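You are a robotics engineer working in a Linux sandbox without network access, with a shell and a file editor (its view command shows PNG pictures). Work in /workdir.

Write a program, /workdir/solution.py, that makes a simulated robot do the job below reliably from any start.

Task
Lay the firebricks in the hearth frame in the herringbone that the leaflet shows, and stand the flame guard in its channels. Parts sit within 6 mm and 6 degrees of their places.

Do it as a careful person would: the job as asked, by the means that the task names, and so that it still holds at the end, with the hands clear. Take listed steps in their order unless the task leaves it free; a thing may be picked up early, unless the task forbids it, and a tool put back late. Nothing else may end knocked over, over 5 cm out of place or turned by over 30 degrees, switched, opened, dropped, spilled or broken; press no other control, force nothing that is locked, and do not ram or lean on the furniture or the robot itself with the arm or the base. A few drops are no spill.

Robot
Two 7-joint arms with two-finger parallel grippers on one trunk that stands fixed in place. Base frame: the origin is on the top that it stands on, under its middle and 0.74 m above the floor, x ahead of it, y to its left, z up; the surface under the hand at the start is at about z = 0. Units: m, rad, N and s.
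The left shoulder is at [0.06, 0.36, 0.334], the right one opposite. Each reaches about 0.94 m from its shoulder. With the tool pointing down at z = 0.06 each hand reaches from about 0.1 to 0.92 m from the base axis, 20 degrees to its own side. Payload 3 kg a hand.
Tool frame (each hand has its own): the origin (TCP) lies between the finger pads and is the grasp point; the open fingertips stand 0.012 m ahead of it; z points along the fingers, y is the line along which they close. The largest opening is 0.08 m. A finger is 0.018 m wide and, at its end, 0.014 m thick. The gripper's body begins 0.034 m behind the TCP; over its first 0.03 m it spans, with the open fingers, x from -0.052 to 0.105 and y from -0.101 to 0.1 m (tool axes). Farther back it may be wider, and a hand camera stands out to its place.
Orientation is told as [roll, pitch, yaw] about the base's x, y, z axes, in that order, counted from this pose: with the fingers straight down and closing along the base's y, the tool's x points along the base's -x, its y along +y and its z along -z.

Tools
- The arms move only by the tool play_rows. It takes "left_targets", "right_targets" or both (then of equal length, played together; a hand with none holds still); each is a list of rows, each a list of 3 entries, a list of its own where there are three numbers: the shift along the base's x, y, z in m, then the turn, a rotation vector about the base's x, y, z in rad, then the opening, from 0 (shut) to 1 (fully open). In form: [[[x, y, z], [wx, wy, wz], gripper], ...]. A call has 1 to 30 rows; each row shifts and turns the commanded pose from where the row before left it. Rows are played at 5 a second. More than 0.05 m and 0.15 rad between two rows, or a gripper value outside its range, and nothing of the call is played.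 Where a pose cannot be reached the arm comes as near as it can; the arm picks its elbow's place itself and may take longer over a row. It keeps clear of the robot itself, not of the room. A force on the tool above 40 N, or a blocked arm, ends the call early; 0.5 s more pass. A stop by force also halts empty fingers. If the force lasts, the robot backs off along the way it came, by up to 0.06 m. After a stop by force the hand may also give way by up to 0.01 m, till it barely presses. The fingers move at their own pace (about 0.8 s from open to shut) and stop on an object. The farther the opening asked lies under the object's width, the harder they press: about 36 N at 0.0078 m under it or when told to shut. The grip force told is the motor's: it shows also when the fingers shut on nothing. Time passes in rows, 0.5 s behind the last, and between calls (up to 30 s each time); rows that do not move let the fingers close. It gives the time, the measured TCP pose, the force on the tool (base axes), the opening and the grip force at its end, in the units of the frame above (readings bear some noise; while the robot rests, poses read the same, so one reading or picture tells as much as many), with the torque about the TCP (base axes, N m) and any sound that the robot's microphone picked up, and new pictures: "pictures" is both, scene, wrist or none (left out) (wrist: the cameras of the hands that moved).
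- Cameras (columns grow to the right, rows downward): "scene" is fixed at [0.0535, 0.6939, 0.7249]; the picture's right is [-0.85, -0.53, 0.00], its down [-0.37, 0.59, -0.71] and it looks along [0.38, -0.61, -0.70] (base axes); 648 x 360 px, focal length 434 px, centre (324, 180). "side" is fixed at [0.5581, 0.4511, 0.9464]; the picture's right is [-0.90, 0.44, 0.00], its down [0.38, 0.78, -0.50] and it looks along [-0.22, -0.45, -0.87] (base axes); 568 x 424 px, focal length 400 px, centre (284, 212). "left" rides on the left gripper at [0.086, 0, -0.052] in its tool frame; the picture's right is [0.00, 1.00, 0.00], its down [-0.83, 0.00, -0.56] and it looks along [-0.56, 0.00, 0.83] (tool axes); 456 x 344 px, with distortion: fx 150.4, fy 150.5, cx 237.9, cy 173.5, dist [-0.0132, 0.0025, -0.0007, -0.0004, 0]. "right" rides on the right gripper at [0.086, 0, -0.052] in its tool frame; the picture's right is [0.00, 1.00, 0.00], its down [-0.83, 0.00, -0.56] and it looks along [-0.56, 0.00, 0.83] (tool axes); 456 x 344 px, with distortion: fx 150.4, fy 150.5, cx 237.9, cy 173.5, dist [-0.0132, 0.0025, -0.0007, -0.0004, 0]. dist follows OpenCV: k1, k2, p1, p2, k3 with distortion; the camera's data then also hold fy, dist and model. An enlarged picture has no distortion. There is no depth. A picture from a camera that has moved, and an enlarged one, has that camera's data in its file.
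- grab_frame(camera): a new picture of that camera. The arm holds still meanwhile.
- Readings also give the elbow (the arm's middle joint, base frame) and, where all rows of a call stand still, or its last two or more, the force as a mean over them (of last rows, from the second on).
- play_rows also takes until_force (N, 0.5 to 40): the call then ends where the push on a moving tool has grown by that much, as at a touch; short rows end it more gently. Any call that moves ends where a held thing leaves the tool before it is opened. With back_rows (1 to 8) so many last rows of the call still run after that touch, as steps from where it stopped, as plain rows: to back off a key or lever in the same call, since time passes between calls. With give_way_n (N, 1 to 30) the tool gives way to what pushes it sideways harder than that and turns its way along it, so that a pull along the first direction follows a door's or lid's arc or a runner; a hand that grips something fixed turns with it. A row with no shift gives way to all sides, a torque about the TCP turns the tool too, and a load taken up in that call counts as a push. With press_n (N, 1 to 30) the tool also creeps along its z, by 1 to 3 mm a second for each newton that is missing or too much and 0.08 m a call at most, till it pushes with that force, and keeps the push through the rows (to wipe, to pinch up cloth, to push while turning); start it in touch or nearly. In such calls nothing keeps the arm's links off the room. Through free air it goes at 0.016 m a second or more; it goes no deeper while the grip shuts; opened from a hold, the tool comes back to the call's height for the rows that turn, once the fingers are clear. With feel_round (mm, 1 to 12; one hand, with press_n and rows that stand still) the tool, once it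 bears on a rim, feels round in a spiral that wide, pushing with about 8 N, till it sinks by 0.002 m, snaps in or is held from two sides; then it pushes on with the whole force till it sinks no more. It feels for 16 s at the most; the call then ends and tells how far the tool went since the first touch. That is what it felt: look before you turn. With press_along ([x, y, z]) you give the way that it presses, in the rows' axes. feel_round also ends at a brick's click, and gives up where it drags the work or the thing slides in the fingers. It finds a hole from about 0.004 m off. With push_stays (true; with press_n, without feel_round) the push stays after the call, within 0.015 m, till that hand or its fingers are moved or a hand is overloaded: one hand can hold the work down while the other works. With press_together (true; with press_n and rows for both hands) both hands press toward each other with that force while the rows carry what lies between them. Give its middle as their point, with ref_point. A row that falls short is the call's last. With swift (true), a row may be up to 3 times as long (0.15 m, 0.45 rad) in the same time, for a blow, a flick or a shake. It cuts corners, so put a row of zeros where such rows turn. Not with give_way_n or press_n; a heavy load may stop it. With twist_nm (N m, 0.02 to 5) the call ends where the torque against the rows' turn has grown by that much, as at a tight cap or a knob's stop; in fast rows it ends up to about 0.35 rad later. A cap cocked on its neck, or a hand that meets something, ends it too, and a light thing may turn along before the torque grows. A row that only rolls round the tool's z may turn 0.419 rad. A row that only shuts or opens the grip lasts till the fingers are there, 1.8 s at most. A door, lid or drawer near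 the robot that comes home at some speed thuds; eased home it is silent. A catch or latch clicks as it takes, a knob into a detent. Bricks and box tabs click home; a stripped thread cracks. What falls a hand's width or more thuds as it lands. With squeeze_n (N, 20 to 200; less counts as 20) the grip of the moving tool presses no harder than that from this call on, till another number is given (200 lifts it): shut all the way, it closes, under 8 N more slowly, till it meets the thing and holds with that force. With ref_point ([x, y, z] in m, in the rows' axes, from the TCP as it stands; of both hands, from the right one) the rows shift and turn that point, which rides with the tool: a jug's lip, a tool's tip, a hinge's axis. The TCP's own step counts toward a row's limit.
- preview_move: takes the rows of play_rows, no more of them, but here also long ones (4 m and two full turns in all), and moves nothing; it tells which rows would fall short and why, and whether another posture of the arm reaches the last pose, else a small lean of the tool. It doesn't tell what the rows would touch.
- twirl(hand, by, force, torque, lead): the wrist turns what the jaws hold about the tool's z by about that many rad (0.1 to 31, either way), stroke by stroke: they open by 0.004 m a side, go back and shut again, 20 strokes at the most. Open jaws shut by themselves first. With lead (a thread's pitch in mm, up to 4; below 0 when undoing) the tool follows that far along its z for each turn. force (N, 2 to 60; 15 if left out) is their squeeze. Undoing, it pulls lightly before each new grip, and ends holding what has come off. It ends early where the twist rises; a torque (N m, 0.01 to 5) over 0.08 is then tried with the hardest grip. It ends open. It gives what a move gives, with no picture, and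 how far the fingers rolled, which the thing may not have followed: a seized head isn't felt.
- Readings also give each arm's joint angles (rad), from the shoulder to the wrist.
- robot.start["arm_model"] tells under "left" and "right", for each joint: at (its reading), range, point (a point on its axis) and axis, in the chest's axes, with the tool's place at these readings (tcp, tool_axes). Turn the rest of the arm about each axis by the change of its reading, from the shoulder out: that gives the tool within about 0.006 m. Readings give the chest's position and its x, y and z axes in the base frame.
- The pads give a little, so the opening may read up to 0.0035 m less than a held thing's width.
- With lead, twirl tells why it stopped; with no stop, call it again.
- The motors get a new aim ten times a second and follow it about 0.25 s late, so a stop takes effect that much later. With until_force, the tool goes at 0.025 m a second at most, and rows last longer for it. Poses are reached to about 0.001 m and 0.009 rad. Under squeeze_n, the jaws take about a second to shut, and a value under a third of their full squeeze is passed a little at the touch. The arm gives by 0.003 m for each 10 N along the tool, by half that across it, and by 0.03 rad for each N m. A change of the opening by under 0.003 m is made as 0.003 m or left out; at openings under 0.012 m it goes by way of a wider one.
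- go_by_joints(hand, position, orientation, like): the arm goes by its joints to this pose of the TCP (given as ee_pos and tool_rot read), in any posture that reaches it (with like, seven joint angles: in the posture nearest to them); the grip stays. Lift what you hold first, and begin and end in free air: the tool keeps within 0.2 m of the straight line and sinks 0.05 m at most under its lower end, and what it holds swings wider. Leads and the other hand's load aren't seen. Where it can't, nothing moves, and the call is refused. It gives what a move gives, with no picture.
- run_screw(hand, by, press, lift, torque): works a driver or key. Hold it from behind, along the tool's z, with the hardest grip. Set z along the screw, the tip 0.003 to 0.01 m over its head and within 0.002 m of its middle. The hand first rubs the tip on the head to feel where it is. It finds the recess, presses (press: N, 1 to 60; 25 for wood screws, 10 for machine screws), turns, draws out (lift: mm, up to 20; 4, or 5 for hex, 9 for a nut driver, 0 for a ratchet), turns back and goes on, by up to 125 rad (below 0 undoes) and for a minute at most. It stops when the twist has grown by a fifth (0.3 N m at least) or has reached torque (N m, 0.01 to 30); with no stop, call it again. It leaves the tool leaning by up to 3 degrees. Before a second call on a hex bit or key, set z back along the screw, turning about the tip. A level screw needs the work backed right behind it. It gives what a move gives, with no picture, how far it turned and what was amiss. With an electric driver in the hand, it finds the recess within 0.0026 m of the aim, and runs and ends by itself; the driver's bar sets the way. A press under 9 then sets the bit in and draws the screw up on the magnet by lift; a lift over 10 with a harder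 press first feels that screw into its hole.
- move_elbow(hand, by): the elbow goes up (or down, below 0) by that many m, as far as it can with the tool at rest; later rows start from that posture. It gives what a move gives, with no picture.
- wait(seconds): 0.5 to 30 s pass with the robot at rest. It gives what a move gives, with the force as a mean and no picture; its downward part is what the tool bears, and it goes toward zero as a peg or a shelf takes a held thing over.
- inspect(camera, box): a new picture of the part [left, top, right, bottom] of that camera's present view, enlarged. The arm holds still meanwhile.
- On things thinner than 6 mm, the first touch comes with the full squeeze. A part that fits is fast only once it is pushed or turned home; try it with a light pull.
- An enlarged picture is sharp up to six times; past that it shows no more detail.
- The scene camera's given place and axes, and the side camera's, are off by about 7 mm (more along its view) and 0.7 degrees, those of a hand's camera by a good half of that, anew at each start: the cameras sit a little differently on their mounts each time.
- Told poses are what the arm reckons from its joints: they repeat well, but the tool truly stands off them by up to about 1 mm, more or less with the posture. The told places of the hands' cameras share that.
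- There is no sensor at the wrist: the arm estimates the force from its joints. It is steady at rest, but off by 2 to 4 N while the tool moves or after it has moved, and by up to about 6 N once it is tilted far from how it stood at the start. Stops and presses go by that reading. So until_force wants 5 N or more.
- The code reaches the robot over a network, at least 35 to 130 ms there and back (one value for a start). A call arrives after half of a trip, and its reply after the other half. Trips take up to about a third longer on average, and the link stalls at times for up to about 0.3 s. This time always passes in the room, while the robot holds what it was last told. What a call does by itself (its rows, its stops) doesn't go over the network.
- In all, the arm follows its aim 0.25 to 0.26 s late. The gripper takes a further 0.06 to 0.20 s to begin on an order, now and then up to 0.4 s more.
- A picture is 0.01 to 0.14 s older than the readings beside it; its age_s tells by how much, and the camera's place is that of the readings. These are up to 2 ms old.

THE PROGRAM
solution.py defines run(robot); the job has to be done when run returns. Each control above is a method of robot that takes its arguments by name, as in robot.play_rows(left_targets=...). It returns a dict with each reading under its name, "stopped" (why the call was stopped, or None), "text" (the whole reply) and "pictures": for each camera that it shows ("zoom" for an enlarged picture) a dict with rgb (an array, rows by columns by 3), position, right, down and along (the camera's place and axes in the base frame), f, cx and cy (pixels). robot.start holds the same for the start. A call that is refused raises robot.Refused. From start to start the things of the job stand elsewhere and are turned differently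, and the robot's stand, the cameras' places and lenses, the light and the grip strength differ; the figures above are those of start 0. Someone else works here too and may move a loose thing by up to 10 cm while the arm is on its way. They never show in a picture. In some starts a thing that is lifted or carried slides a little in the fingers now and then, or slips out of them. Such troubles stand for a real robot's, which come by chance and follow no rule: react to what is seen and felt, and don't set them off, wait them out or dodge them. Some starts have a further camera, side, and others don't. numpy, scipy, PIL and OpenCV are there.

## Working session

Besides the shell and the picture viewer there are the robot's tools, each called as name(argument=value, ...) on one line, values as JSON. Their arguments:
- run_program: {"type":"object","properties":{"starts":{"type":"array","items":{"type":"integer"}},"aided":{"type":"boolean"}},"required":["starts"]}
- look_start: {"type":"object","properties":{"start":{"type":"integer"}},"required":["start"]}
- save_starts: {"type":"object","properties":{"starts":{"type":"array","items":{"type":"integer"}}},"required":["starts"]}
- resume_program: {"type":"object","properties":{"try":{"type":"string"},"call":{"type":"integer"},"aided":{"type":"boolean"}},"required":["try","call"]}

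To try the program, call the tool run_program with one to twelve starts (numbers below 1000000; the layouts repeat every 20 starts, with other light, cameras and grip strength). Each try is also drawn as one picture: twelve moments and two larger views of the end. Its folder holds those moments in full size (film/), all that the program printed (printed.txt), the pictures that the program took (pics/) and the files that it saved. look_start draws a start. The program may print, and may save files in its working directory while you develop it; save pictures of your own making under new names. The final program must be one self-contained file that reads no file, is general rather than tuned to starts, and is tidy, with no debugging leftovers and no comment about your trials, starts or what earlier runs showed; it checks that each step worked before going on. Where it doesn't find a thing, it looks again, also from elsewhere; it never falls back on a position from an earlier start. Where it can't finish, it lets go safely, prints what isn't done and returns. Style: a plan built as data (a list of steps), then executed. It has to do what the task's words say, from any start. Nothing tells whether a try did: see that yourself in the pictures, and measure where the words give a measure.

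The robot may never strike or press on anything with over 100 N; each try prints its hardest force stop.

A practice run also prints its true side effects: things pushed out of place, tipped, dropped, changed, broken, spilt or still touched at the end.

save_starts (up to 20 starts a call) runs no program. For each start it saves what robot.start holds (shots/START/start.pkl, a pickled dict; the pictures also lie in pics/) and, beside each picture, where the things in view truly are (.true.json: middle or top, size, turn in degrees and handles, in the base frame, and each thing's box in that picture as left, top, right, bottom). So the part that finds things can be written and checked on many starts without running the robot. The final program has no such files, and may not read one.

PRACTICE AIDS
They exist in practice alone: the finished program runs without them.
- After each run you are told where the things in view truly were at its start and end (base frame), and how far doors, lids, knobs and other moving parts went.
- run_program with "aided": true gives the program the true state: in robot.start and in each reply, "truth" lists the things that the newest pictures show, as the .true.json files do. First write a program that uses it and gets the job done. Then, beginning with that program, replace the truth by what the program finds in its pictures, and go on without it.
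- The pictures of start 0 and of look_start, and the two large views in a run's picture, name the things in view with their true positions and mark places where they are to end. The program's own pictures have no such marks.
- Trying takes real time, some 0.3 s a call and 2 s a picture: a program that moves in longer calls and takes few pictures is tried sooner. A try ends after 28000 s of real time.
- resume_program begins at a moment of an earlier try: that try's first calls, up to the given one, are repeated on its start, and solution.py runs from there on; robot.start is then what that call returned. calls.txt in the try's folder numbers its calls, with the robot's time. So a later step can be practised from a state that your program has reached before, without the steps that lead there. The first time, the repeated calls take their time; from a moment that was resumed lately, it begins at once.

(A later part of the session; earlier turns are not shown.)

View /workdir/tmp/m.png

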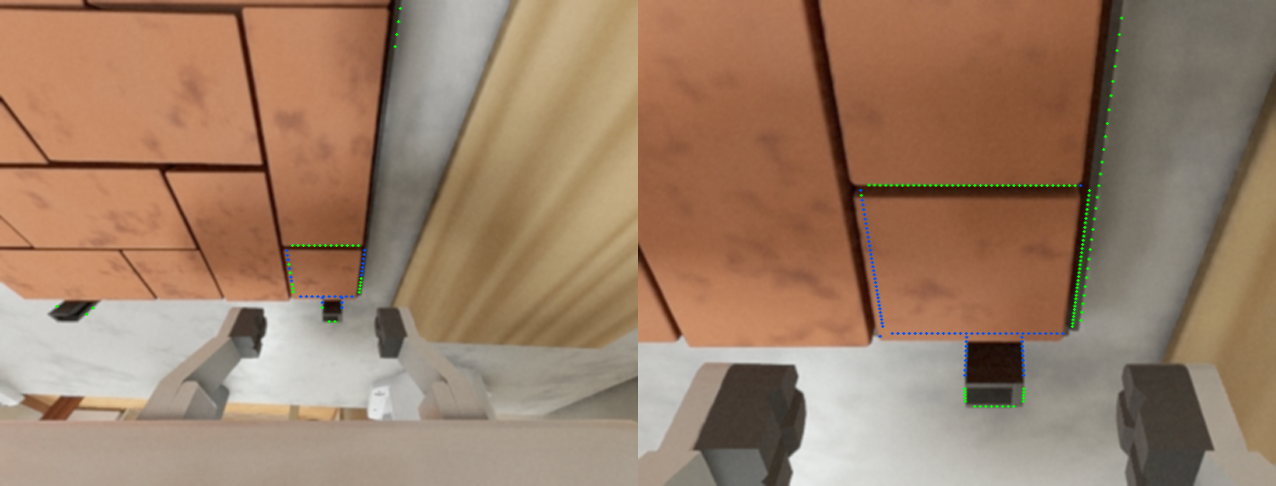

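```bash
cd /workdir && awk -F'[][]' '$2>=540 && $2<=602' runs/018_start28/out.txt | cut -c1-170 | grep -v "is_seated True" | tail -16;  awk -F'[][]' '$2>=470 && $2<=590' runs/018_start31/out.txt | cut -c1-150 | grep -E "find_parts|choose|lay|take"; grep -A3 "^\[508\] find_parts" runs/018_start31/out.txt | cut -c1-100
```

```text
[567] let_in drop 9.5 miss [ 0.1 -0.2  0.1] [ 2.2 -1.8 -2.4] F[1.4, -2.4, 1.0] 7s
[571] follow_hearth (359.3,-57.9,-0.9 y97.8 t0.1) m0.67/84 err[ 0.3  0.9 -0.9] -0.2/0.1 1s
[571] is_seated False off(-1.6,-4.6,0.0 y89.9 t0.0) 1(303.2,-168.2,13.9 y-172.3 t0.1) m0.49/184 err[ 3.2 -0.2 -1.1] 0.7/0.1 0s
[571] bring TROUBLE the brick does not lie flat at its place
[571] lay TROUBLE the brick does not lie flat at its place
[577] find_frame (359.6,-57.9,0.3 y97.8 t0.1) m0.94/85 err[0.7 0.9 0.3] -0.2/0.1 5s
[593] follow_hearth (359.5,-58.1,-0.5 y97.8 t0.1) m0.95/232 err[ 0.6  0.6 -0.5] -0.2/0.1 1s
[594] swing True right -> [-0.1 -0.7  0.1  2.4  0.   1.4 -0. ] off 0.003 1s
[602] find_parts laid 11 loose 1 wall -0.643 guard (494.2,-352.3,37.8 y93.6 t0.2) m0.93/230 err[ 0.2  1.7 -0.2] 0.6/0.2
[602] lay ==== the square brick at column 1, row 4
[602] choose None 0s
[602] choose None 0s
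[602] choose None 0s
[602] choose None 0s
[602] choose None 0s
[602] lay TROUBLE no brick of that kind can be found and taken
[474] lay ==== the square brick at column 3, row 4
[474] choose right cost 0.35 room 13.1 brick (360.6,-381.2,20.7 y164.7 t3.0) tool (-12.0,0.0,15.0 y180.0 t0.0) aside 0 3s
[489] take True opening 0.0483 q[-0.5  0.   0.4  3.  -0.1  0.1 -2.8] 12s
[508] lay ==== the long brick at column 4, row 4
[508] choose None 0s
[508] choose None 1s
[508] choose None 0s
[508] choose None 1s
[508] choose None 0s
[508] lay TROUBLE no brick of that kind can be found and taken
[539] find_parts laid 10 loose 2 wall -0.645 guard (510.5,-365.9,37.7 y90.2 t0.1) m0.92/228 err[ 0.5 -0.9 -0.3] 0.2/0.1
[539] lay ==== the long brick at column 4, row 4
[539] choose left cost 1.67 room 2.0 brick (365.1,-207.5,11.6 y178.9 t0.4) tool (-30.0,0.0,17.5 y180.0 t0.0) aside 0.003 0s
[543] take False opening 0.0609 q[ 0.6  0.8  0.5  1.7 -0.5  0.8 -1.8] 7s
[543] lay ==== the long brick at column 4, row 4
[543] choose None 0s
[543] choose None 1s
[543] choose None 0s
[543] choose None 1s
[543] choose None 0s
[543] lay TROUBLE no brick of that kind can be found and taken
[578] find_parts laid 10 loose 2 wall -0.645 guard (510.2,-366.3,37.6 y90.1 t0.3) m0.92/251 err[ 0.2 -1.3 -0.4] 0.1/0.3
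[578] lay ==== the long brick at column 4, row 4
[578] choose right cost 1.67 room 1.9 brick (364.9,-206.9,11.1 y-1.3 t0.7) tool (30.0,0.0,17.5 y180.0 t0.0) aside -0.003 0s
[588] take True opening 0.0483 q[ 0.1  0.2  0.2  2.8 -0.2  0.2  0.6] 10s
```

```bash
cd /workdir && ls && wc src/*.py && ls runs | tail -20
```

```text
build.py
devtail.py
dv.py
ed.py
hooks.py
lib0.py
mont.py
pics
rp.py
runs
shots
solution.py
src
src_v1
st.py
start0
tmp
truth20.pkl
   28   130   800 src/a_head.py
  145   580  5029 src/b_geom.py
  159  1195  9077 src/c_arm.py
  111   611  4448 src/d_things.py
  207  1540 11702 src/e_view.py
  194  1355 10993 src/f_find.py
  305  1638 14848 src/g_hand.py
  197  1156 10807 src/h_survey.py
  279  1729 14939 src/i_bricks.py
  106   510  4850 src/j_guard.py
   85   326  3436 src/k_run.py
 1816 10770 90929 total
015_start1
015_start14
015_start9
016_start14
016_start17
016_start2
016_start3
017_start2
018_start22
018_start23
018_start24
018_start25
018_start26
018_start27
018_start28
018_start30
018_start31
018_start32
018_start33
018_start37
```

```bash
cd /workdir && cat src/a_head.py src/d_things.py src/i_bricks.py
```

```text
"""Lays the firebricks in the hearth frame as the leaflet shows and stands the flame guard in its channels.

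The job is a list of steps (see make_plan), which run() works through. All things are found with
the two hand cameras: a coarse search in a plan view, then a fit of their edges. Lengths are in
metres, angles in radians, and a pose is a 4 x 4 matrix in the base frame.
"""
import itertools
from collections.abc import Callable
from contextlib import suppress
from dataclasses import dataclass, field
from functools import partial

import cv2
import numpy as np
from scipy.spatial.transform import Rotation

HANDS = ("left", "right")
UP = np.array([0.0, 0.0, 1.0])


class Trouble(Exception):
    """A step did not work out."""


class Touch(Trouble):
    """A move was ended by a force."""


# ---------------------------------------------------------------------------------- the things

CELL, COLUMNS, ROWS = 0.050, 5, 4
BRICKS = {2: 8, 1: 4}                       # how many there are of each length in cells
HALF_HEIGHT = 0.011
BOARD_TOP = 0.008
INSIDE = np.array([0.126, 0.101])           # half the room within the frame's rim
FLOOR = 0.004                               # top of the frame's plate
SEAT = FLOOR + HALF_HEIGHT
POST_HEIGHT = 0.026
CHANNEL_Y = 0.115
POSTS = Boxes.spanning((-0.114, -0.098, -0.0053, 0.0053, 0, POST_HEIGHT), (0.098, 0.114, -0.0053, 0.0053, 0, POST_HEIGHT))
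RIM = Boxes.spanning(*[span for s in (-1, 1) for x, y, more, z in ((0.126, 0.101, 0.003, (FLOOR, 0.013)), (0.128, 0.103, 0.002, (0.013, 0.016)))
                       for span in ((s * x, s * (x + more), -y - more, y + more, *z), (-x - more, x + more, s * y, s * (y + more), *z))])
FRAME = Boxes.spanning((-0.1295, 0.1295, -0.1045, 0.1225, 0, FLOOR)) + RIM + POSTS.at(pose((0, CHANNEL_Y, FLOOR)))
GUARD = Boxes.spanning((-0.110, 0.110, -0.0015, 0.0015, -0.030, 0.030))
GUARD_IN_POSTS = pose((0, 0, 0.030))
GUARD_IN_FRAME = pose((0, CHANNEL_Y, FLOOR)) @ GUARD_IN_POSTS
LEAFLET_LEAN = pose((0, 0, 0.003), (0, 0.53, 0))
SHEET = Boxes.spanning((0, 0.002, -0.210, 0.210, 0, 0.300)).at(LEAFLET_LEAN)
LEAFLET = Boxes.spanning((-0.003, 0.05, -0.215, 0.215, 0, 0.305)).at(LEAFLET_LEAN)              # with its prop, and room to spare
PANEL = apply(LEAFLET_LEAN, [(0, y, z) for z in (0.025, 0.095) for y in (-0.1072, -0.195)])     # the plan of the hearth
TABLE = Boxes.spanning((-0.1, 1, -1, 1, -0.1, BOARD_TOP))
SIDE_WALL, BACK_WALL = Boxes.spanning((-0.5, 1, -0.3, 0, 0, 1.5)), Boxes.spanning((0.18, 0.5, -1, 1, 0, 1.5))    # the latter from the leaflet
NEAREST_WALL = -0.53                        # until it has looked round, the right arm keeps inside this y
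TRUNK = Boxes.spanning((-0.12, 0.085, -0.05, 0.05, 0, 0.2), (-0.04, 0.04, -0.04, 0.04, 0.2, 0.6))


@dataclass(eq=False)
class Body:
    """A rigid thing made of boxes. `finish` is "clay", "iron" or "mirror"; `match` and `seen` come from its last fit."""
    shape: Boxes
    pose: np.ndarray
    finish: str
    match: float = 0.0
    seen: int = 0

    @property
    def boxes(self):
        return self.shape.at(self.pose)

    @property
    def half(self):
        return self.shape.halves[0]

    @property
    def cells(self):
        return int(round(2 * self.half[0] / CELL))

    @property
    def position(self):
        return self.pose[:3, 3]


def new_brick(cells, at):
    return Body(Boxes([np.eye(4)], [(cells * CELL / 2 - 0.0005, CELL / 2 - 0.0005, HALF_HEIGHT)]), at, "clay")


def half_turns(body):
    """The turns about its upright that leave a brick or the guard looking the same."""
    count = 4 if body.cells == 1 else 2
    return [flat_pose(0, 0, 0, 2 * np.pi * k / count) for k in range(count)]


def boxes_of(bodies):
    return sum((body.boxes for body in bodies), Boxes())


@dataclass(frozen=True)
class Place:
    """The cells of one brick. Seen with the channels at the back, columns count from the left and rows from the front."""
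    column: int
    row: int
    columns: int
    rows: int

    @property
    def cells(self):
        return self.columns * self.rows

    @property
    def half(self):
        return np.array([self.columns, self.rows]) * CELL / 2

    @property
    def centre(self):
        return np.array([self.column - COLUMNS / 2, self.row - ROWS / 2]) * CELL + self.half

    @property
    def pose(self):
        return flat_pose(*self.centre, SEAT, np.pi / 2 * (self.rows > 1))

    def borders(self, other, axis, sign):
        """Whether the other place adjoins this one on that side."""
        apart, reach = other.centre - self.centre, self.half + other.half
        return abs(sign * apart[axis] - reach[axis]) < 0.001 and abs(apart[1 - axis]) < reach[1 - axis] - 0.001

    def __str__(self):
        return f"the {'long' if self.cells == 2 else 'square'} brick at column {self.column + 1}, row {self.row + 1}"


def laying_order(places):
    """Row by row from the front, as in the leaflet; within a row away from the bricks that are already there."""
    order, rest = [], list(places)
    while rest:
        order.append(min(rest, key=lambda place: (
            place.row, *(not any(place.borders(other, 0, sign) for other in order) for sign in (-1, 1)), place.column)))
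        rest.remove(order[-1])
    return order


# ---------------------------------------------------------------------------------- laying bricks

GRIP_GAP, RELEASE_GAP = 0.061, 0.056        # openings on the way to a brick, and to let it go
RIM_GAP = 0.02                              # the opening round the frame's rim
HOVER = 0.035                               # height over a grip from which the hand looks
LOOK_HEIGHT, SLIDE_HEIGHT = 0.028, 0.016    # heights of a brick over its seat: above the others, and between them but above the rim
EASY = 1.4                                  # the effort up to which the wrist is not turned over
JOINT = 0.0007                              # the gap aimed at between bricks
IN_FINGERS = np.array([0.004, 0.001, 0.003, 0.012, 0.08, 0.012])


@dataclass
class Grip:
    """How to take a brick: `turn` makes the fingers close along its y, `tool` is the tool's pose in that frame, `gap` the opening.

    The hand comes down `aside` of the middle. An `upright` grip takes no notice of the brick's tilt.
    """
    cost: float
    brick: Body
    turn: np.ndarray
    tool: np.ndarray
    aside: float = 0.0
    gap: float = GRIP_GAP
    upright: bool = False

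    @property
    def pose(self):
        return (levelled(self.brick.pose) if self.upright else self.brick.pose) @ self.turn @ pose((0, self.aside, 0)) @ self.tool


def tool_on_brick(along, depth, pitch=0.0, skew=0.0):
    return flat_pose(along, 0, HALF_HEIGHT - depth, skew) @ pose(turn=(0, pitch, 0)) @ pose((0, 0, FINGERTIP)) @ FINGERS_DOWN


def grips_of(brick):
    """The grips with which a brick can be laid."""
    spare = brick.half[0] - 0.0125 - 0.007 * (brick.cells - 1)
    for turn, depth, along, pitch, aside in itertools.product(
            half_turns(brick), (0.008, 0.0055), np.linspace(-spare, spare, 2 * brick.cells + 1), (0, 0.2, -0.2, 0.4, -0.4), (0, 0.003, -0.003)):
        cost = 300 * (0.008 - depth) + 20 * abs(along) + 2 * abs(pitch) + 100 * abs(aside) + 2 * tilt_of(brick.pose)
        yield Grip(cost, brick, turn, tool_on_brick(along, depth, pitch), aside)


def rough_grips_of(brick):
    """Grips that only serve to move a brick: they may be skewed against it."""
    for turn, along, pitch, skew in itertools.product(
            half_turns(brick), np.array([0, -0.013, 0.013, -0.026, 0.026]) * (brick.cells - 1), (0, 0.3, -0.3, 0.55, 0.8), (0, -0.2, 0.2, -0.35, 0.35, -0.5, 0.5)):
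        gap = min(2 * brick.half[1] / np.cos(skew) + 0.018 * np.tan(abs(skew)) + 0.013, MAX_OPENING)
        yield Grip(5 * abs(skew) + 30 * abs(along) + 2 * abs(pitch), brick, turn, tool_on_brick(along, 0.013, pitch, skew), gap=gap, upright=True)


class Layer:
    """Takes loose bricks and lays them in the frame."""

    def __init__(self, survey):
        self.survey, self.scene, self.hands = survey, survey.scene, (survey.left, survey.right)
        self.tried = []                     # hands and tool poses with which taking a brick has not worked

    def lay(self, place):
        """Lays a brick at the place. If none can be taken for that, moves one of them, or one that is in their way, to a free spot."""
        bricks = [brick for brick in self.scene.loose if brick.cells == place.cells]
        neighbours = [other for other in self.scene.loose if other not in bricks and other.boxes.gap_to(boxes_of(bricks)) < 0.03]
        for group, target, limit in ((bricks, place, EASY), (bricks, None, EASY), (bricks, place, np.inf), (bricks, None, np.inf), (neighbours, None, np.inf)):
            choice = self.choose([grip for brick in group for grip in (*grips_of(brick), *(() if target else rough_grips_of(brick)))], target, limit)
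            if choice:
                break
        else:
            raise Trouble("no brick of that kind can be found and taken")
        hand, grip = choice
        if self.take(hand, grip):
            self.bring(hand, place) if target else self.put_aside(hand)

    # ---- choosing

    def room_for(self, grip):
        return hand_boxes(grip.gap).at(grip.pose).gap_to(self.scene.obstacles(grip.brick))

    def drop_for(self, seated, brick):
        """How far above the tool pose `seated` the brick has to be let go for the hand to touch nothing; None if too far."""
        hand, things = hand_boxes(RELEASE_GAP), self.scene.obstacles(brick)
        return next((drop for drop in np.arange(0.0005, 0.0136, 0.0005) if hand.at(raised(seated, drop)).gap_to(things) > 0.0013), None)

    def ways_in(self, place, brick, tool):
        """The turns with which a brick, held with the tool at that pose in its frame, can be let into the place: (turn, goal, then)."""
        ways = []
        for turn in half_turns(brick):
            seated = self.scene.frame.pose @ place.pose @ turn @ tool
            drop = self.drop_for(seated, brick)
            if drop is not None:
                ways.append((turn, raised(seated, LOOK_HEIGHT), [raised(seated, drop)]))
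        return ways

    def choose(self, grips, place, limit):
        """The hand and the grip with which a brick is most easily taken and, if a place is given, laid there; None if the effort passes the limit."""
        best, lowest, placing = None, np.inf, {}
        for grip in sorted(grips, key=lambda grip: grip.cost):
            if grip.cost >= lowest:
                break
            room, tool = self.room_for(grip), grip.pose
            cost = grip.cost + 400 * max(0.0, 0.005 - room)
            if room < 0.0015 or hand_boxes(grip.gap).at(raised(tool, HOVER)).gap_to(self.scene.room) < 0.012:
                continue
            for hand in self.hands:
                setbacks = sum(0.7 * (1 + (angle(tool, old) < 0.15)) for other, old in self.tried if other is hand and distance(tool, old) < 0.04)
                if cost + setbacks >= lowest or setbacks >= limit:
                    continue
                key = hand.side, grip.tool.tobytes()
                if place and key not in placing:
                    placing[key] = min((hand.effort(*way[1:]) for way in self.ways_in(place, grip.brick, grip.tool)), default=np.inf)
                effort = hand.effort(raised(tool, HOVER), [tool]) + setbacks
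                total = cost + placing.get(key, 0.0) + effort + 0.3 * hand.parked
                if total < lowest and effort < limit:
                    best, lowest = (hand, grip), total
        return best

    # ---- taking

    def take(self, hand, grip):
        """Takes the brick up. Tells whether it did, which it does not if a close look shows too little room for this grip."""
        scene, brick = self.scene, grip.brick
        self.tried.append((hand, grip.pose))
        hand.other.park()
        hand.gap = grip.gap
        hand.travel([(raised(grip.pose, HOVER), [grip.pose])])
        views = hand.views(brick.boxes.grown(0.015).corners())
        near = [other for other in scene.loose if other.boxes.gap_to(brick.boxes) < 0.03]
        fit_edges(views, {other: LOOSE / (1 if other is brick else 3) for other in near}, scene.hiders(*near), 0.005)
        if not is_brick(views, brick, scene.hiders(brick)):
            raise Trouble("the brick is not where it was")
        tool = grip.pose
        above = shifted(tool, 0.018 * (UP if grip.upright else brick.pose[:3, 2]))
        if self.room_for(grip) < 0.0005 or not hand.allowed([above, tool]):
            return False
        hand.move(above, 0.01)
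        hand.feel_to(tool)
        hand.shut()
        if not 0.044 < hand.opening < grip.gap - 0.008:
            raise Trouble("the fingers have not closed on the brick")
        self.tried.pop()
        brick.pose = brick.pose @ grip.turn
        hand.load, hand.held = brick, inverse(grip.tool)
        hand.move(raised(hand.pose, HOVER), 0.01)
        return True

    def check_hold(self, hand, views):
        """Measures how the brick sits in the fingers."""
        brick = hand.load
        hiders = self.scene.hiders(brick)
        for shifts, turns in (([(0, 0)], [0]), (itertools.product((-0.01, 0, 0.01), (0, 0.004)), (-0.3, -0.15, 0, 0.15, 0.3))):
            guesses = [Body(brick.shape, hand.pose @ pose((x, 0, z), (0, turn, 0)) @ hand.held, "clay")
                       for (x, z), turn in itertools.product(shifts, turns)]
            best = best_fit(views, guesses, IN_FINGERS, hiders, 0.004)
            if best.match > 0.85:
                break
        if not is_brick(views, best, hiders):
            raise Trouble("the brick is not in the fingers as it should be")
        brick.pose = best.pose
        hand.hold(brick)

    # ---- laying

    def aim(self, place):
        """Where the brick is to lie in the frame, given how its neighbours lie, and the way in which it is free to stand off."""
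        into_frame = inverse(self.scene.frame.pose)
        spot, free = np.array(place.pose), np.zeros(3)
        for axis in (0, 1):
            limits = {}
            for sign in (-1, 1):
                faces = [(sign * brick.boxes.at(into_frame).corners()[:, axis]).min()
                         for other, brick in self.scene.laid.items() if place.borders(other, axis, sign)]
                free[axis] += sign * (not faces)
                if abs(sign * place.centre[axis] + place.half[axis] - INSIDE[axis]) < 0.002:
                    faces.append(INSIDE[axis])
                if faces:
                    limits[sign] = sign * (min(faces) - (place.half[axis] - 0.0005) - JOINT)
            if len(limits) == 2:
                spot[axis, 3] = np.mean(list(limits.values()))
            elif axis == 1 and limits:
                spot[axis, 3], = limits.values()
            else:
                spot[axis, 3] = np.clip(spot[axis, 3], limits.get(-1, -1), limits.get(1, 1))
        return self.scene.frame.pose @ spot, self.scene.frame.pose[:3, :3] @ free

    def bring(self, hand, place):
        scene, brick = self.scene, hand.load
        self.check_hold(hand, hand.views(brick.boxes.corners()))
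        ways = self.ways_in(place, brick, inverse(hand.held))
        turn = ways[hand.travel([way[1:] for way in ways])][0]
        for _ in range(5):
            views = hand.views(brick.boxes.grown(0.02).corners())
            self.check_hold(hand, views)
            self.survey.follow_hearth(views)
            spot, free = self.aim(place)
            seated = spot @ turn @ inverse(hand.held)
            drop = self.drop_for(seated, brick)
            if drop is None:
                raise Trouble("the hand has no room at the place")
            above = shifted(seated, 0.0035 * free + LOOK_HEIGHT * UP)
            if distance(hand.pose, above) > 0.007 or angle(hand.pose, above) > 0.03:
                hand.move(above, 0.01)
                continue
            try:
                self.let_in(hand, above, seated, drop)
                break
            except Trouble:
                if not hand.load:
                    raise
                hand.move(raised(hand.pose, above[2, 3] - hand.pose[2, 3]), 0.005)
        else:
            raise Trouble("the brick does not go into its place")
        hand.open(RELEASE_GAP)
        brick.pose = spot @ turn
        hand.move(raised(hand.pose, HOVER), 0.01)
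        views = hand.views(brick.boxes.grown(0.02).corners())
        self.survey.follow_hearth(views)
        if not self.survey.is_seated(views, place, brick):
            raise Trouble("the brick does not lie flat at its place")
        scene.loose.remove(brick)
        scene.laid[place] = brick

    @staticmethod
    def let_in(hand, above, seated, drop):
        """Lowers the brick beside its neighbours, slides it up to them and lowers it as far as the fingers can go."""
        hand.settle(above)
        hand.feel_to(raised(above, SLIDE_HEIGHT - LOOK_HEIGHT))
        hand.feel_to(raised(seated, SLIDE_HEIGHT))
        hand.settle(raised(seated, SLIDE_HEIGHT))
        hand.feel_to(raised(seated, drop))

    def put_aside(self, hand):
        """Sets the brick in the hand down on a free spot near the middle of the hand's board."""
        brick, tool, middle = hand.load, inverse(hand.held), self.survey.board_middle(hand)
        things = self.scene.things(brick) + self.scene.leaflet.boxes
        spots = [flat_pose(*(middle + (x, y, HALF_HEIGHT)), yaw) for x in np.arange(-0.09, 0.16, 0.03) for y in np.arange(-0.3, 0.31, 0.03)
                 for yaw in np.arange(4) * np.pi / 2]
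        for spot in sorted(spots, key=lambda spot: np.linalg.norm(spot[:3, 3] - middle) + 0.02 * angle(spot, brick.pose)):
            above, low = raised(spot @ tool, HOVER), raised(spot @ tool, -BOARD_TOP - 0.002)
            if (brick.shape.at(spot).gap_to(things) > 0.03 and hand_boxes(MAX_OPENING).at(low).gap_to(things) > 0.01
                    and hand.effort(above, [low]) < EASY):
                hand.travel([(above, [low])])
                hand.set_down()
                self.survey.parts_known = False
                return
        raise Trouble("there is no free spot for the brick")

    # ---- making room

    def lack_of_room(self):
        """By how much the frame has to come toward the robot for the hand to be clear of the leaflet at all open places."""
        frame, leaflet = self.scene.frame.pose, LEAFLET.at(self.scene.leaflet.pose)
        tools = [[frame @ place.pose @ turn @ tool_on_brick(0, 0.008) for turn in half_turns(new_brick(place.cells, np.eye(4)))]
                 for place in self.survey.places if place not in self.scene.laid] + [[frame @ GUARD_IN_FRAME @ GUARD_GRIP]]
        return next((pull for pull in np.arange(0, 0.04, 0.005) if all(any(
            HAND_BODY.at(shifted(tool, (-pull, 0, 0))).gap_to(leaflet) > 0.002 for tool in ways) for ways in tools)), 0.04)

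    def pull_frame(self):
        """Pinches the frame's near rim and draws it away from the leaflet."""
        scene, pull = self.scene, (-self.lack_of_room() - 0.004, 0, 0)
        rims = [scene.frame.pose @ flat_pose(0, 0, 0, k * np.pi / 2) @ pose((0, INSIDE[1 - k % 2] + 0.002, BOARD_TOP + 0.001)) for k in range(4)]
        rim = min(rims, key=lambda rim: rim[0, 3])
        tools = [rim @ flat_pose(along, 0, FINGERTIP, yaw) @ FINGERS_DOWN for along in (0, -0.05, 0.05) for yaw in (0, np.pi)]
        ways = [(raised(tool, 0.05), [tool, shifted(tool, pull)]) for tool in tools
                if hand_boxes(RIM_GAP).at(tool).gap_to(scene.obstacles(scene.frame)) > 0][:2]
        hand = min(self.hands, key=lambda hand: min((hand.effort(*way) for way in ways), default=np.inf))
        hand.other.park()
        hand.gap = RIM_GAP
        _, (tool, pulled) = ways[hand.travel(ways)]
        hand.feel_to(tool)
        hand.shut()
        if not 0.001 < hand.opening < 0.008:
            raise Trouble("the fingers have not closed on the frame's rim")
        hand.feel_to(pulled, 25)
        hand.open(RIM_GAP)
        hand.move(raised(hand.pose, 0.05), 0.01)
        for body in (scene.frame, *scene.laid.values()):
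            body.pose = shifted(body.pose, pull)
        self.survey.frame_known = False
```

```bash
cd /workdir && cat src/g_hand.py src/h_survey.py
```

```text
# ---------------------------------------------------------------------------------- moving the hands

@dataclass
class Scene:
    """What is known of the room and of the things in it. `wall` is the side wall's y; `laid` gives the brick at each filled place."""
    wall: float = NEAREST_WALL
    leaflet: Body = None
    frame: Body = None
    holders: Body = None
    guard: Body = None
    guard_stands: bool = False
    loose: list = field(default_factory=list)
    laid: dict = field(default_factory=dict)

    @property
    def room(self):
        room = TABLE + TRUNK + SIDE_WALL.at(pose((0, self.wall, 0)))
        return room + (LEAFLET + BACK_WALL).at(self.leaflet.pose) if self.leaflet else room

    def things(self, *without):
        things = [self.frame, self.holders, self.guard, *self.loose, *self.laid.values()]
        return boxes_of(thing for thing in things if thing and thing not in without)

    def obstacles(self, *without):
        return self.room + self.things(*without)

    def hiders(self, *without):
        """What may stand in a camera's way."""
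        return self.leaflet.boxes + self.things(*without)


def glide(a, b, step=0.04, long_way=False):
    """The poses of the rows that lead from a to b."""
    swing = wrap(yaw_of(b) - yaw_of(a))
    swing -= long_way * np.copysign(2 * np.pi, swing)
    lean = turn_between(a, flat_pose(0, 0, 0, -swing) @ b)
    count = int(max(distance(a, b) / step, (abs(swing) + np.linalg.norm(lean)) / 0.13)) + 1
    return [flat_pose(*(a[:3, 3] + t * (b[:3, 3] - a[:3, 3])), t * swing) @ pose(turn=t * lean) @ shifted(a, -a[:3, 3])
            for t in np.arange(1, count + 1) / count]


def hand_boxes(opening):
    return HAND_BODY + finger_boxes(opening)


class Hand:
    """One arm with its gripper and camera. `load` is the body that it holds, `held` that body's pose in the tool frame."""

    def __init__(self, robot, side, readings, scene):
        self.robot, self.side, self.readings, self.scene = robot, side, readings, scene
        chest = pose(readings["chest position"])
        chest[:3, :3] = np.array(readings["chest axes"]).T
        self.arm = Arm(readings["arm_model"][side], chest)
        self.lens = readings["pictures"][side]
        self.cast = float(np.median(redness_of(self.lens["rgb"])))
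        self.mount, self.stance = Correction(), Correction()
        self.rest = tool_pose(0.40, self.arm.shoulder[1], 0.45)
        self.resting = min(self.arm.postures(self.rest), key=self.strain)
        self.calibrated = False
        self.other = self.load = self.held = None
        self.gap = MAX_OPENING

    @property
    def pose(self):
        result = pose(self.readings[f"{self.side}_ee_pos"])
        result[:3, :3] = Rotation.from_euler("xyz", self.readings[f"{self.side}_tool_rot"]).as_matrix()
        return result @ FINGERS_DOWN

    @property
    def joints(self):
        return np.array(self.readings[f"{self.side}_joint angles"])

    @property
    def opening(self):
        return self.readings[f"{self.side}_opening"]

    @property
    def shell(self):
        """The hand and its load, in the tool frame."""
        return hand_boxes(max(self.gap, self.opening)) + (self.load.shape.at(self.held) if self.load else Boxes())

    # ---- looking

    def look(self, points=None, margin=6):
        """A picture of all that the camera sees, or one enlarged to these points."""
        size = np.array(self.lens["rgb"].shape[1::-1])
        box = [0, 0, *size]
        if points is not None:
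            local = apply(inverse(self.pose @ CAMERA @ self.mount.pose), points)
            pixels = self.lens["f"] * local[:, :2] / np.maximum(local[:, 2:], 0.01) + (self.lens["cx"], self.lens["cy"])
            low, high = (pixels.min(0) - margin).clip(0, size), (pixels.max(0) + margin).clip(0, size)
            half = size / 2 * np.clip(((high - low) / size).max(), 1 / 6, 1)
            middle = ((low + high) / 2).clip(half, size - half)
            box = [*(middle - half), *(middle + half)]
        picture = self.robot.inspect(camera=self.side, box=[int(round(v)) for v in box])["pictures"]["zoom"]
        return View(picture, self.cast, self.mount, self.stance, (finger_boxes(self.opening).grown(0.0015) + PALM).at(self.pose))

    def views(self, points):
        return [self.look(), self.look(points)]

    # ---- single moves

    def command(self, control, **arguments):
        reply = control(**arguments)
        self.readings.update(reply)
        self.stance = Correction()
        if self.load:
            self.load.pose = self.pose @ self.held
        stopped = reply["stopped"] or ""
        if self.load and ("left the tool" in stopped or self.opening < 0.001):
            self.load = None
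            raise Trouble(f"the {self.side} hand has lost what it held")
        if stopped:
            raise (Touch if "force" in stopped else Trouble)(f"the {self.side} hand was {stopped}")

    def rows(self, path):
        return {f"{self.side}_targets": [[(b[:3, 3] - a[:3, 3]).tolist(), turn_between(a, b).tolist(), self.gap / MAX_OPENING]
                                         for a, b in zip([self.pose] + path, path)]}

    def follow(self, path, **options):
        for first in range(0, len(path), 30):
            part = path[first:first + 30]
            self.command(self.robot.play_rows, **self.rows(part), **options)
            if distance(self.pose, part[-1]) > 0.006 or angle(self.pose, part[-1]) > 0.05:
                raise Trouble(f"the {self.side} arm fell short")

    def move(self, goal, step=0.02, **options):
        self.follow(glide(self.pose, goal, step) + [goal], **options)

    def settle(self, goal):
        """Takes out what is left of a move's error."""
        for _ in range(3):
            if distance(self.pose, goal) > 0.0003 or angle(self.pose, goal) > 0.003:
                self.move(goal, 0.005)

    def feel_to(self, goal, force=12):
        """Moves slowly, so that a touch stops the hand gently."""
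        self.move(goal, 0.003, until_force=force)

    def touch(self, farthest, force=7, step=0.002):
        """Moves until the hand, or what it holds, bears on something. Tells whether it did."""
        try:
            self.move(farthest, step, until_force=force)
        except Touch:
            return True
        return False

    def open(self, gap):
        self.gap, self.load = gap, None
        self.follow([self.pose] * 2)

    def shut(self):
        self.gap = 0.0
        self.follow([self.pose] * 2)

    def set_down(self):
        """Lowers the load until it bears on something, lets it go and rises."""
        self.touch(raised(self.pose, -self.load.boxes.corners()[:, 2].min() - 0.004))
        self.open(min(self.opening + 0.016, MAX_OPENING))
        self.move(raised(self.pose, 0.04), 0.01)

    def hold(self, body):
        self.load, self.held = body, inverse(self.pose) @ body.pose

    # ---- postures and routes

    def slack(self, joints, others=None):
        """The room that postures have to spare toward the arm itself, the other arm and the room."""
        arm, balls = self.arm, self.arm.balls(joints)
        other = self.other.arm.balls(self.other.joints if others is None else others)
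        outer = (arm.links >= 2) & (arm.links <= 7)
        return np.min([arm.own_gap(joints, balls) - 0.029, arm.gap_to_balls(joints, balls, other, self.other.arm.radii) - 0.03,
                       (self.scene.room.distance_to(balls[..., outer, :]) - arm.radii[outer]).min(-1) - 0.025], 0)

    def strain(self, joints):
        """How awkward postures are: about 0.5 with the elbow up, 2 with the wrist turned over."""
        ends = np.minimum(joints - self.arm.low, self.arm.high - joints)
        return 0.3 * np.abs(joints[..., 2]) + 0.6 * np.abs(joints[..., 4]) + 2 * np.maximum(0.25 - ends, 0).sum(-1)

    def track(self, joints, path, others=None):
        """The postures along a path from these joints; None where the arm cannot follow it freely."""
        postures = self.arm.track(joints, path) if path else joints[None]
        if postures is None:
            return None
        slack = self.slack(np.vstack([joints, postures]), others)
        return postures if slack.min() > min(0.0, slack[0] - 0.002) else None

    def postures(self, goal, then=(), others=None):
        """Pairs (effort, posture) at the goal from which the arm can go on along `then`, the easiest first."""
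        joints = self.arm.postures(goal)
        slack = self.slack(joints, others) if len(joints) else np.zeros(0)
        efforts, last = self.strain(joints) + 20 * np.maximum(0.015 - slack, 0), np.inf
        for k in sorted(np.flatnonzero(slack > 0), key=lambda k: efforts[k])[:40]:
            if np.abs(joints[k] - last).max() > 0.15:
                last = joints[k]
                if self.track(last, list(then), others) is not None:
                    yield efforts[k], last

    def effort(self, goal, then=()):
        """How awkward it is to be at the goal and go on along `then` while the other arm rests; infinite if it cannot be done."""
        return next(self.postures(goal, then, self.other.resting), [np.inf])[0]

    def allowed(self, path):
        """Asks the robot whether it can follow the path."""
        thinned = path[::-1 - len(path) // 30][::-1]
        return not path or "fall short" not in self.robot.preview_move(**self.rows(thinned))["text"]

    def routes(self, goal):
        """Paths to the goal, up, across and down, on which the hand and its load touch nothing; the lowest first."""
        start, shell, things = self.pose, self.shell, self.scene.obstacles(self.load)
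        step = 0.025 if self.load else 0.04
        for height, detour, long_way in itertools.product((0.0, 0.075, 0.095, 0.125, 0.18, 0.32), (False, True), (False, True)):
            a, b = (raised(end, max(0.0, height - end[2, 3])) for end in (start, goal))
            across = glide(a, b, step, long_way)
            if detour:
                middle = across[len(across) // 2]
                middle = shifted(middle, (0.37 - middle[0, 3], 0, 0))
                across = glide(a, middle, step) + glide(middle, b, step)
            if all(shell.at(tool).gap_to(things) > 0.009 for tool in across[::-1] + [a]):
                yield glide(start, a, 0.02) + [a] + across + [b] + glide(b, goal, 0.025)

    def sweep(self, start, goal):
        """Postures by way of which the arm gets from one posture to another untouched; None if the search finds none."""
        shell, things = self.shell, self.scene.obstacles(self.load)
        least_slack = min(0.0, self.slack(np.array([start, goal])).min()) - 0.004
        least_gap = min(0.015, *(shell.at(self.arm.forward(end)).gap_to(things) - 0.002 for end in (start, goal)))

        def free(a, b):
            between = np.linspace(a, b, int(np.abs(b - a).max() / 0.05) + 2)
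            return self.slack(between).min() > least_slack and all(shell.at(tool).gap_to(things) > least_gap for tool in self.arm.forward(between))

        if least_gap < 0.005:
            return None
        dice, trees, found = np.random.default_rng(0), ([[start]], [[goal]]), [start, goal] if free(start, goal) else None
        for n in range(0 if found else 400):
            branch = trees[n % 2][dice.integers(len(trees[n % 2]))]
            step = dice.normal((0, -0.15, 0, -0.15, 0, 0, 0), 0.25) + dice.uniform(0, 0.4) * ((goal, start)[n % 2] - branch[-1])
            branch = branch + [np.clip(branch[-1] + step, self.arm.low + 0.08, self.arm.high - 0.08)]
            if free(*branch[-2:]):
                trees[n % 2].append(branch)
                nearest = min(trees[1 - n % 2], key=lambda other: np.linalg.norm(other[-1] - branch[-1]))
                if free(branch[-1], nearest[-1]):
                    found = (branch + nearest[::-1])[::(1, -1)[n % 2]]
                    break
        stops = []
        while found and len(found) > 1:
            skip = next(k for k in range(len(found) - 1, 0, -1) if k == 1 or free(found[0], found[k]))
            stops += list(np.linspace(found[0], found[skip], int(np.abs(found[skip] - found[0]).max() / 0.9) + 2)[1:])
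            found = found[skip:]
        return stops or None

    def swing(self, posture):
        """Rises clear of the things and goes by the joints into the posture. Tells whether there was a way."""
        for rise in (0.0, 0.03) if self.pose[2, 3] > 0.12 else (0.03, 0.0):
            climb = glide(self.pose, raised(self.pose, rise), 0.01) if rise else []
            start = self.track(self.joints, [self.pose] + climb)
            stops = start is not None and self.sweep(start[-1], posture)
            if stops and self.allowed(climb):
                self.follow(climb)
                break
        else:
            return False
        for stop in stops:
            tool = self.arm.forward(stop)
            orientation = Rotation.from_matrix((tool @ FINGERS_DOWN)[:3, :3]).as_euler("xyz")
            try:
                self.command(self.robot.go_by_joints, hand=self.side, position=tool[:3, 3].tolist(),
                             orientation=orientation.tolist(), like=stop.tolist())
            except self.robot.Refused:
                return False
        return True

    def travel(self, choices):
        """Goes to one of the choices (goal, then), so that the arm can go on along `then`. Gives that choice's index."""
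        best = {k: found for k, choice in enumerate(choices) for found in itertools.islice(self.postures(*choice), 1)}
        order = sorted(best, key=lambda k: 2 * best[k][0] + 0.3 * abs(best[k][1][6] - self.joints[6]))
        for k in order:
            goal, then = choices[k]
            for path in itertools.islice(self.routes(goal), 8):
                postures = self.track(self.joints, path + list(then))
                if postures is not None and self.strain(postures[len(path) - 1]) < best[k][0] + 0.6 and self.allowed(path + list(then)):
                    self.follow(path)
                    return k
        for k, above in itertools.product(order, (0.03, 0.0, 0.08)):
            goal, then = choices[k]
            descent = glide(raised(goal, above), goal, 0.015)
            for _, posture in itertools.islice(self.postures(raised(goal, above), descent + list(then)), 3):
                if self.swing(posture) and self.allowed(descent + list(then)):
                    self.follow(descent)
                    return k
        raise Trouble(f"the {self.side} arm finds no way")

    def go(self, goal):
        self.travel([(goal, ())])

    @property
    def parked(self):
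        return np.abs(self.joints - self.resting).max() < 0.1

    def park(self):
        """Takes the arm out of the other's way, always in the same posture."""
        if not self.parked and not self.swing(self.resting):
            self.go(self.rest)


# ---------------------------------------------------------------------------------- looking round

BOARD_OFFSET = 0.315                        # from the leaflet's middle to that of each parts board
WALL_OFFSET = 0.57                          # the least room between there and the side wall


def patch(x, y, half_x, half_y):
    return np.array([x, y, 0.02]) + CORNERS * (half_x, half_y, 0)


class Survey:
    """Finds the room and the things in it, and keeps the scene up to date."""

    def __init__(self, scene, left, right):
        self.scene, self.left, self.right = scene, left, right
        self.places, self.leaflet_views = [], []
        self.frame_known = self.parts_known = self.checked = False
        self.rounds = 0

    def views_from(self, hand, tools, points):
        """Views of the points from each of the tool poses that the hand can get to."""
        hand.other.park()
        hand.gap, views = MAX_OPENING, []
        for tool in tools:
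            if hand.shell.at(tool).gap_to(self.scene.obstacles()) > 0.012 and hand.effort(tool) < np.inf:
                hand.go(tool)
                views += hand.views(points)
        if not views:
            raise Trouble(f"the {hand.side} hand finds no place to look from")
        return views

    def read_leaflet(self):
        hand = self.right
        hand.other.park()
        for x, y in ((0.42, -0.15), (0.38, -0.28), (0.38, 0.0), (0.32, -0.15)):
            hand.go(tool_pose(x, y, 0.27, 0, -0.45))
            wide = hand.look()
            for rough in red_patches(wide)[:3]:
                close = hand.look(wide.at_height(rough, PANEL[:, 2]))
                for corners in red_patches(close)[:1]:
                    places = read_pattern(close, corners)
                    if places:
                        self.places, self.leaflet_views = laying_order(places), [wide]
                        self.scene.leaflet = Body(SHEET, leaflet_pose(close, corners), "mirror")
                        self.scene.wall = self.scene.leaflet.position[1] - WALL_OFFSET
                        return
        raise Trouble("the leaflet's plan cannot be made out")

    def find_frame(self):
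        scene = self.scene
        y = scene.leaflet.position[1]
        for x, aside, yaw in ((0.35, 0, 0), (0.33, -0.12, 0.6), (0.33, 0.12, -0.3)):
            views = self.views_from(self.right, [aimed_at((x, y + aside, 0), yaw, 0.45, 0.33)], patch(x, y + aside, 0.2, 0.25))
            if not (scene.frame and self.fit_hearth(views, [scene.frame.pose], (0.005,), 0.8)):
                if not self.fit_hearth(views, frame_guesses(views, scene.leaflet.boxes), (0.01, 0.005), 0.7):
                    continue
            self.frame_known = True
            return
        raise Trouble("the hearth frame is not to be seen")

    def fit_hearth(self, views, guesses, searches, enough):
        """Fits the frame, with the bricks that lie in it, from each guess. Keeps the best fit if its agreement is enough."""
        scene, fits = self.scene, []
        hiders = scene.hiders(scene.frame, *scene.laid.values())
        for guess in guesses:
            frame = Body(FRAME, flat_pose(*guess[:2, 3], 0, yaw_of(guess)), "iron")
            bricks = [new_brick(brick.cells, frame.pose @ inverse(scene.frame.pose) @ brick.pose) for brick in scene.laid.values()]
            for search in searches:
                fit_edges(views, {frame: spread(search / 2, 0.001, 0.003, 3 * search), **{brick: IN_PLACE for brick in bricks}}, hiders, search, frame)
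            fits.append([frame, *bricks])
        frame, *bricks = best = max(fits, key=agreement)
        if agreement(best) < enough:
            return False
        scene.frame = frame
        for laid, brick in zip(scene.laid.values(), bricks):
            laid.pose = brick.pose
        return True

    def follow_hearth(self, views):
        if not self.fit_hearth(views, [self.scene.frame.pose], (0.004,), 0.6):
            raise Trouble("the frame is not where it was")

    def frame_views(self, hand, stands):
        frame = self.scene.frame
        x, y, _ = frame.position - hand.arm.shoulder
        tools = [aimed_at(frame.position, np.arctan2(y, x) / 2 + yaw, pitch, 0.25) for yaw, pitch in stands]
        return self.views_from(hand, tools, frame.boxes.corners())

    def calibrate(self, hand):
        """Finds how the hand's camera sits on its mount, from views of the frame."""
        frame = self.scene.frame
        views = self.frame_views(hand, ((0.9, 0.35), (0, 0.1), (-0.9, 0.35)))
        frame.pose = flat_pose(*frame.position[:2], 0, yaw_of(frame.pose))
        for search in (0.012, 0.005):
            fit_edges(views, {frame: ON_TABLE, hand.mount: MOUNT_ERROR}, self.scene.hiders(frame), search)
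        fit_edges(views, {frame: ON_TABLE, hand.mount: MOUNT_ERROR, **{view.stance: STANCE_ERROR for view in views}}, self.scene.hiders(frame), 0.002)
        if frame.match < 0.85 or len(views) < 4:
            hand.mount.pose = np.eye(4)
            raise Trouble(f"the {hand.side} camera's views of the frame do not agree")
        hand.calibrated = True
        if hand is self.right:
            fit_edges(self.leaflet_views + views[::2], {self.scene.leaflet: spread(0.008, 0.0005, 0.002, 0.03)}, Boxes(), 0.012)

    def board_middle(self, hand):
        return np.array([0.37, self.scene.leaflet.position[1] + np.copysign(BOARD_OFFSET, hand.arm.shoulder[1]), BOARD_TOP])

    def board_views(self, hand):
        """Views of the hand's side of the table; from elsewhere in each round."""
        x, y, _ = self.board_middle(hand)
        inward, height = -np.sign(y) * (0.0, 0.5, 0.25)[self.rounds % 3], (0.0, 0.05, 0.1)[self.rounds % 3]
        tools = [aimed_at((x + ahead, y, 0), inward, pitch, 0.31 + height) for ahead, pitch in ((0.05, 0.55), (-0.01, 0.2))]
        return self.views_from(hand, tools, patch(x, y, 0.17, 0.22))

    def check_hearth(self):
        """Looks over the hearth; a brick that does not lie at its place counts as loose again. Gives the views."""
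        scene = self.scene
        views = self.frame_views(self.right, ((0.5, 0.45), (-0.4, 0.3)))
        self.follow_hearth(views)
        for place, brick in list(scene.laid.items()):
            if not self.is_seated(views, place, brick):
                del scene.laid[place]
                self.parts_known = False
        self.checked = scene.guard_stands and len(scene.laid) == len(self.places)
        return views

    def find_parts(self):
        """Checks which places are filled, and finds the guard and all bricks that are not in place."""
        scene = self.scene
        right, middle, left = self.board_views(self.right), self.check_hearth(), self.board_views(self.left)
        scene.wall = find_side_wall(right, scene.hiders(), scene.leaflet.position[1] - WALL_OFFSET)
        self.rounds += 1
        y = scene.frame.position[1]
        areas = [(right, (0.10, 0.66, -0.72, y - 0.1)), (left, (0.10, 0.66, y + 0.1, 0.72)), (middle, (0.10, 0.60, y - 0.2, y + 0.2))]
        if not scene.guard_stands:
            hiders = scene.leaflet.boxes + scene.frame.boxes.grown(0.01)
            fits = [fit_guard(views, guess, hiders) for views, area in areas[:2] for guess in guard_guesses(views, hiders, area)]
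            guard, holders = max(fits, key=lambda fit: agreement(fit, 60))
            if agreement([guard, holders], 60) < 0.6:
                raise Trouble("the flame guard is not to be seen")
            scene.guard, scene.holders = guard, holders
        scene.loose = []
        for top, (views, area) in itertools.product((0.028, 0.048), areas):
            known = scene.loose + list(scene.laid.values())
            wanted = {cells: count - sum(brick.cells == cells for brick in known) for cells, count in BRICKS.items()}
            if any(wanted.values()):
                scene.loose += find_bricks(views, wanted, known, scene.hiders(*known), [top], area)
        for place, brick in itertools.product(self.places, list(scene.loose)):
            if place not in scene.laid and brick in scene.loose and self.lies_at(place, brick):
                scene.loose.remove(brick)
                scene.laid[place] = brick
        self.parts_known = len(scene.loose) + len(scene.laid) == len(self.places) or self.rounds % 3 == 0

    @staticmethod
    def guard_views(hand, guard):
        """Views of the standing guard's face and of its two ends."""
        hand.other.park()
        hand.gap = MAX_OPENING
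        hand.travel([(aimed_at(guard.position, yaw_of(guard.pose) + side * (np.pi / 2 + aside), pitch, 0.2), ())
                     for side in (-1, 1) for aside, pitch in ((0, 0), (0.25, 0.2), (-0.25, 0.2))])
        ends = [apply(guard.pose, CORNERS * (0.02, 0.02, 0.03) + (side * 0.105, 0, 0)) for side in (-1, 1)]
        return [hand.look(points) for points in (guard.boxes.grown(0.01).corners(), *ends)]

    def measure_guard(self, hand):
        """Finds exactly where the guard stands in its holders."""
        scene = self.scene
        guard, holders = fit_guard(self.guard_views(hand, scene.guard), scene.guard.pose, scene.hiders(scene.guard, scene.holders))
        if agreement([guard, holders]) < 0.7:
            raise Trouble("the guard is not where it was")
        scene.guard, scene.holders = guard, holders

    def guard_stands(self, hand):
        """Looks whether the guard stands in the frame's channels."""
        scene, guard = self.scene, self.scene.guard
        views = self.guard_views(hand, guard)
        fit_edges(views, {guard: spread(0.0015, 0.001, 0.01, 0.005)}, scene.hiders(guard), 0.003)
        off = inverse(scene.frame.pose @ GUARD_IN_FRAME) @ guard.pose
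        scene.guard_stands = guard.match > 0.8 and np.linalg.norm(off[:3, 3]) < 0.004 and tilt_of(off) < 0.05
        return scene.guard_stands

    def lies_at(self, place, brick):
        off = inverse(self.scene.frame.pose @ place.pose) @ brick.pose
        return (brick.cells == place.cells and np.hypot(*off[:2, 3]) < 0.0048 and abs(off[2, 3]) < 0.0035
                and abs(wrap(yaw_of(off), place.cells * np.pi / 2)) < 0.07 and tilt_of(off) < 0.08)

    def is_seated(self, views, place, brick):
        """Fits the brick to the views, and tells whether it lies flat at its place."""
        hiders = self.scene.hiders(brick)
        fit_edges(views, {brick: spread(0.001, 0.002, 0.04, 0.02)}, hiders, 0.002)
        seat = self.scene.frame.pose @ place.pose
        off = inverse(seat) @ brick.pose
        if not is_brick(views, brick, hiders) or abs(off[2, 3]) > 0.0035 or tilt_of(off) > 0.08:
            return False
        brick.pose = seat @ flat_pose(*off[:2, 3], 0, yaw_of(off))
        fit_edges(views, {brick: spread(0.001, 0.0001, 0.001, 0.02)}, hiders, 0.001)
        return self.lies_at(place, brick)
```

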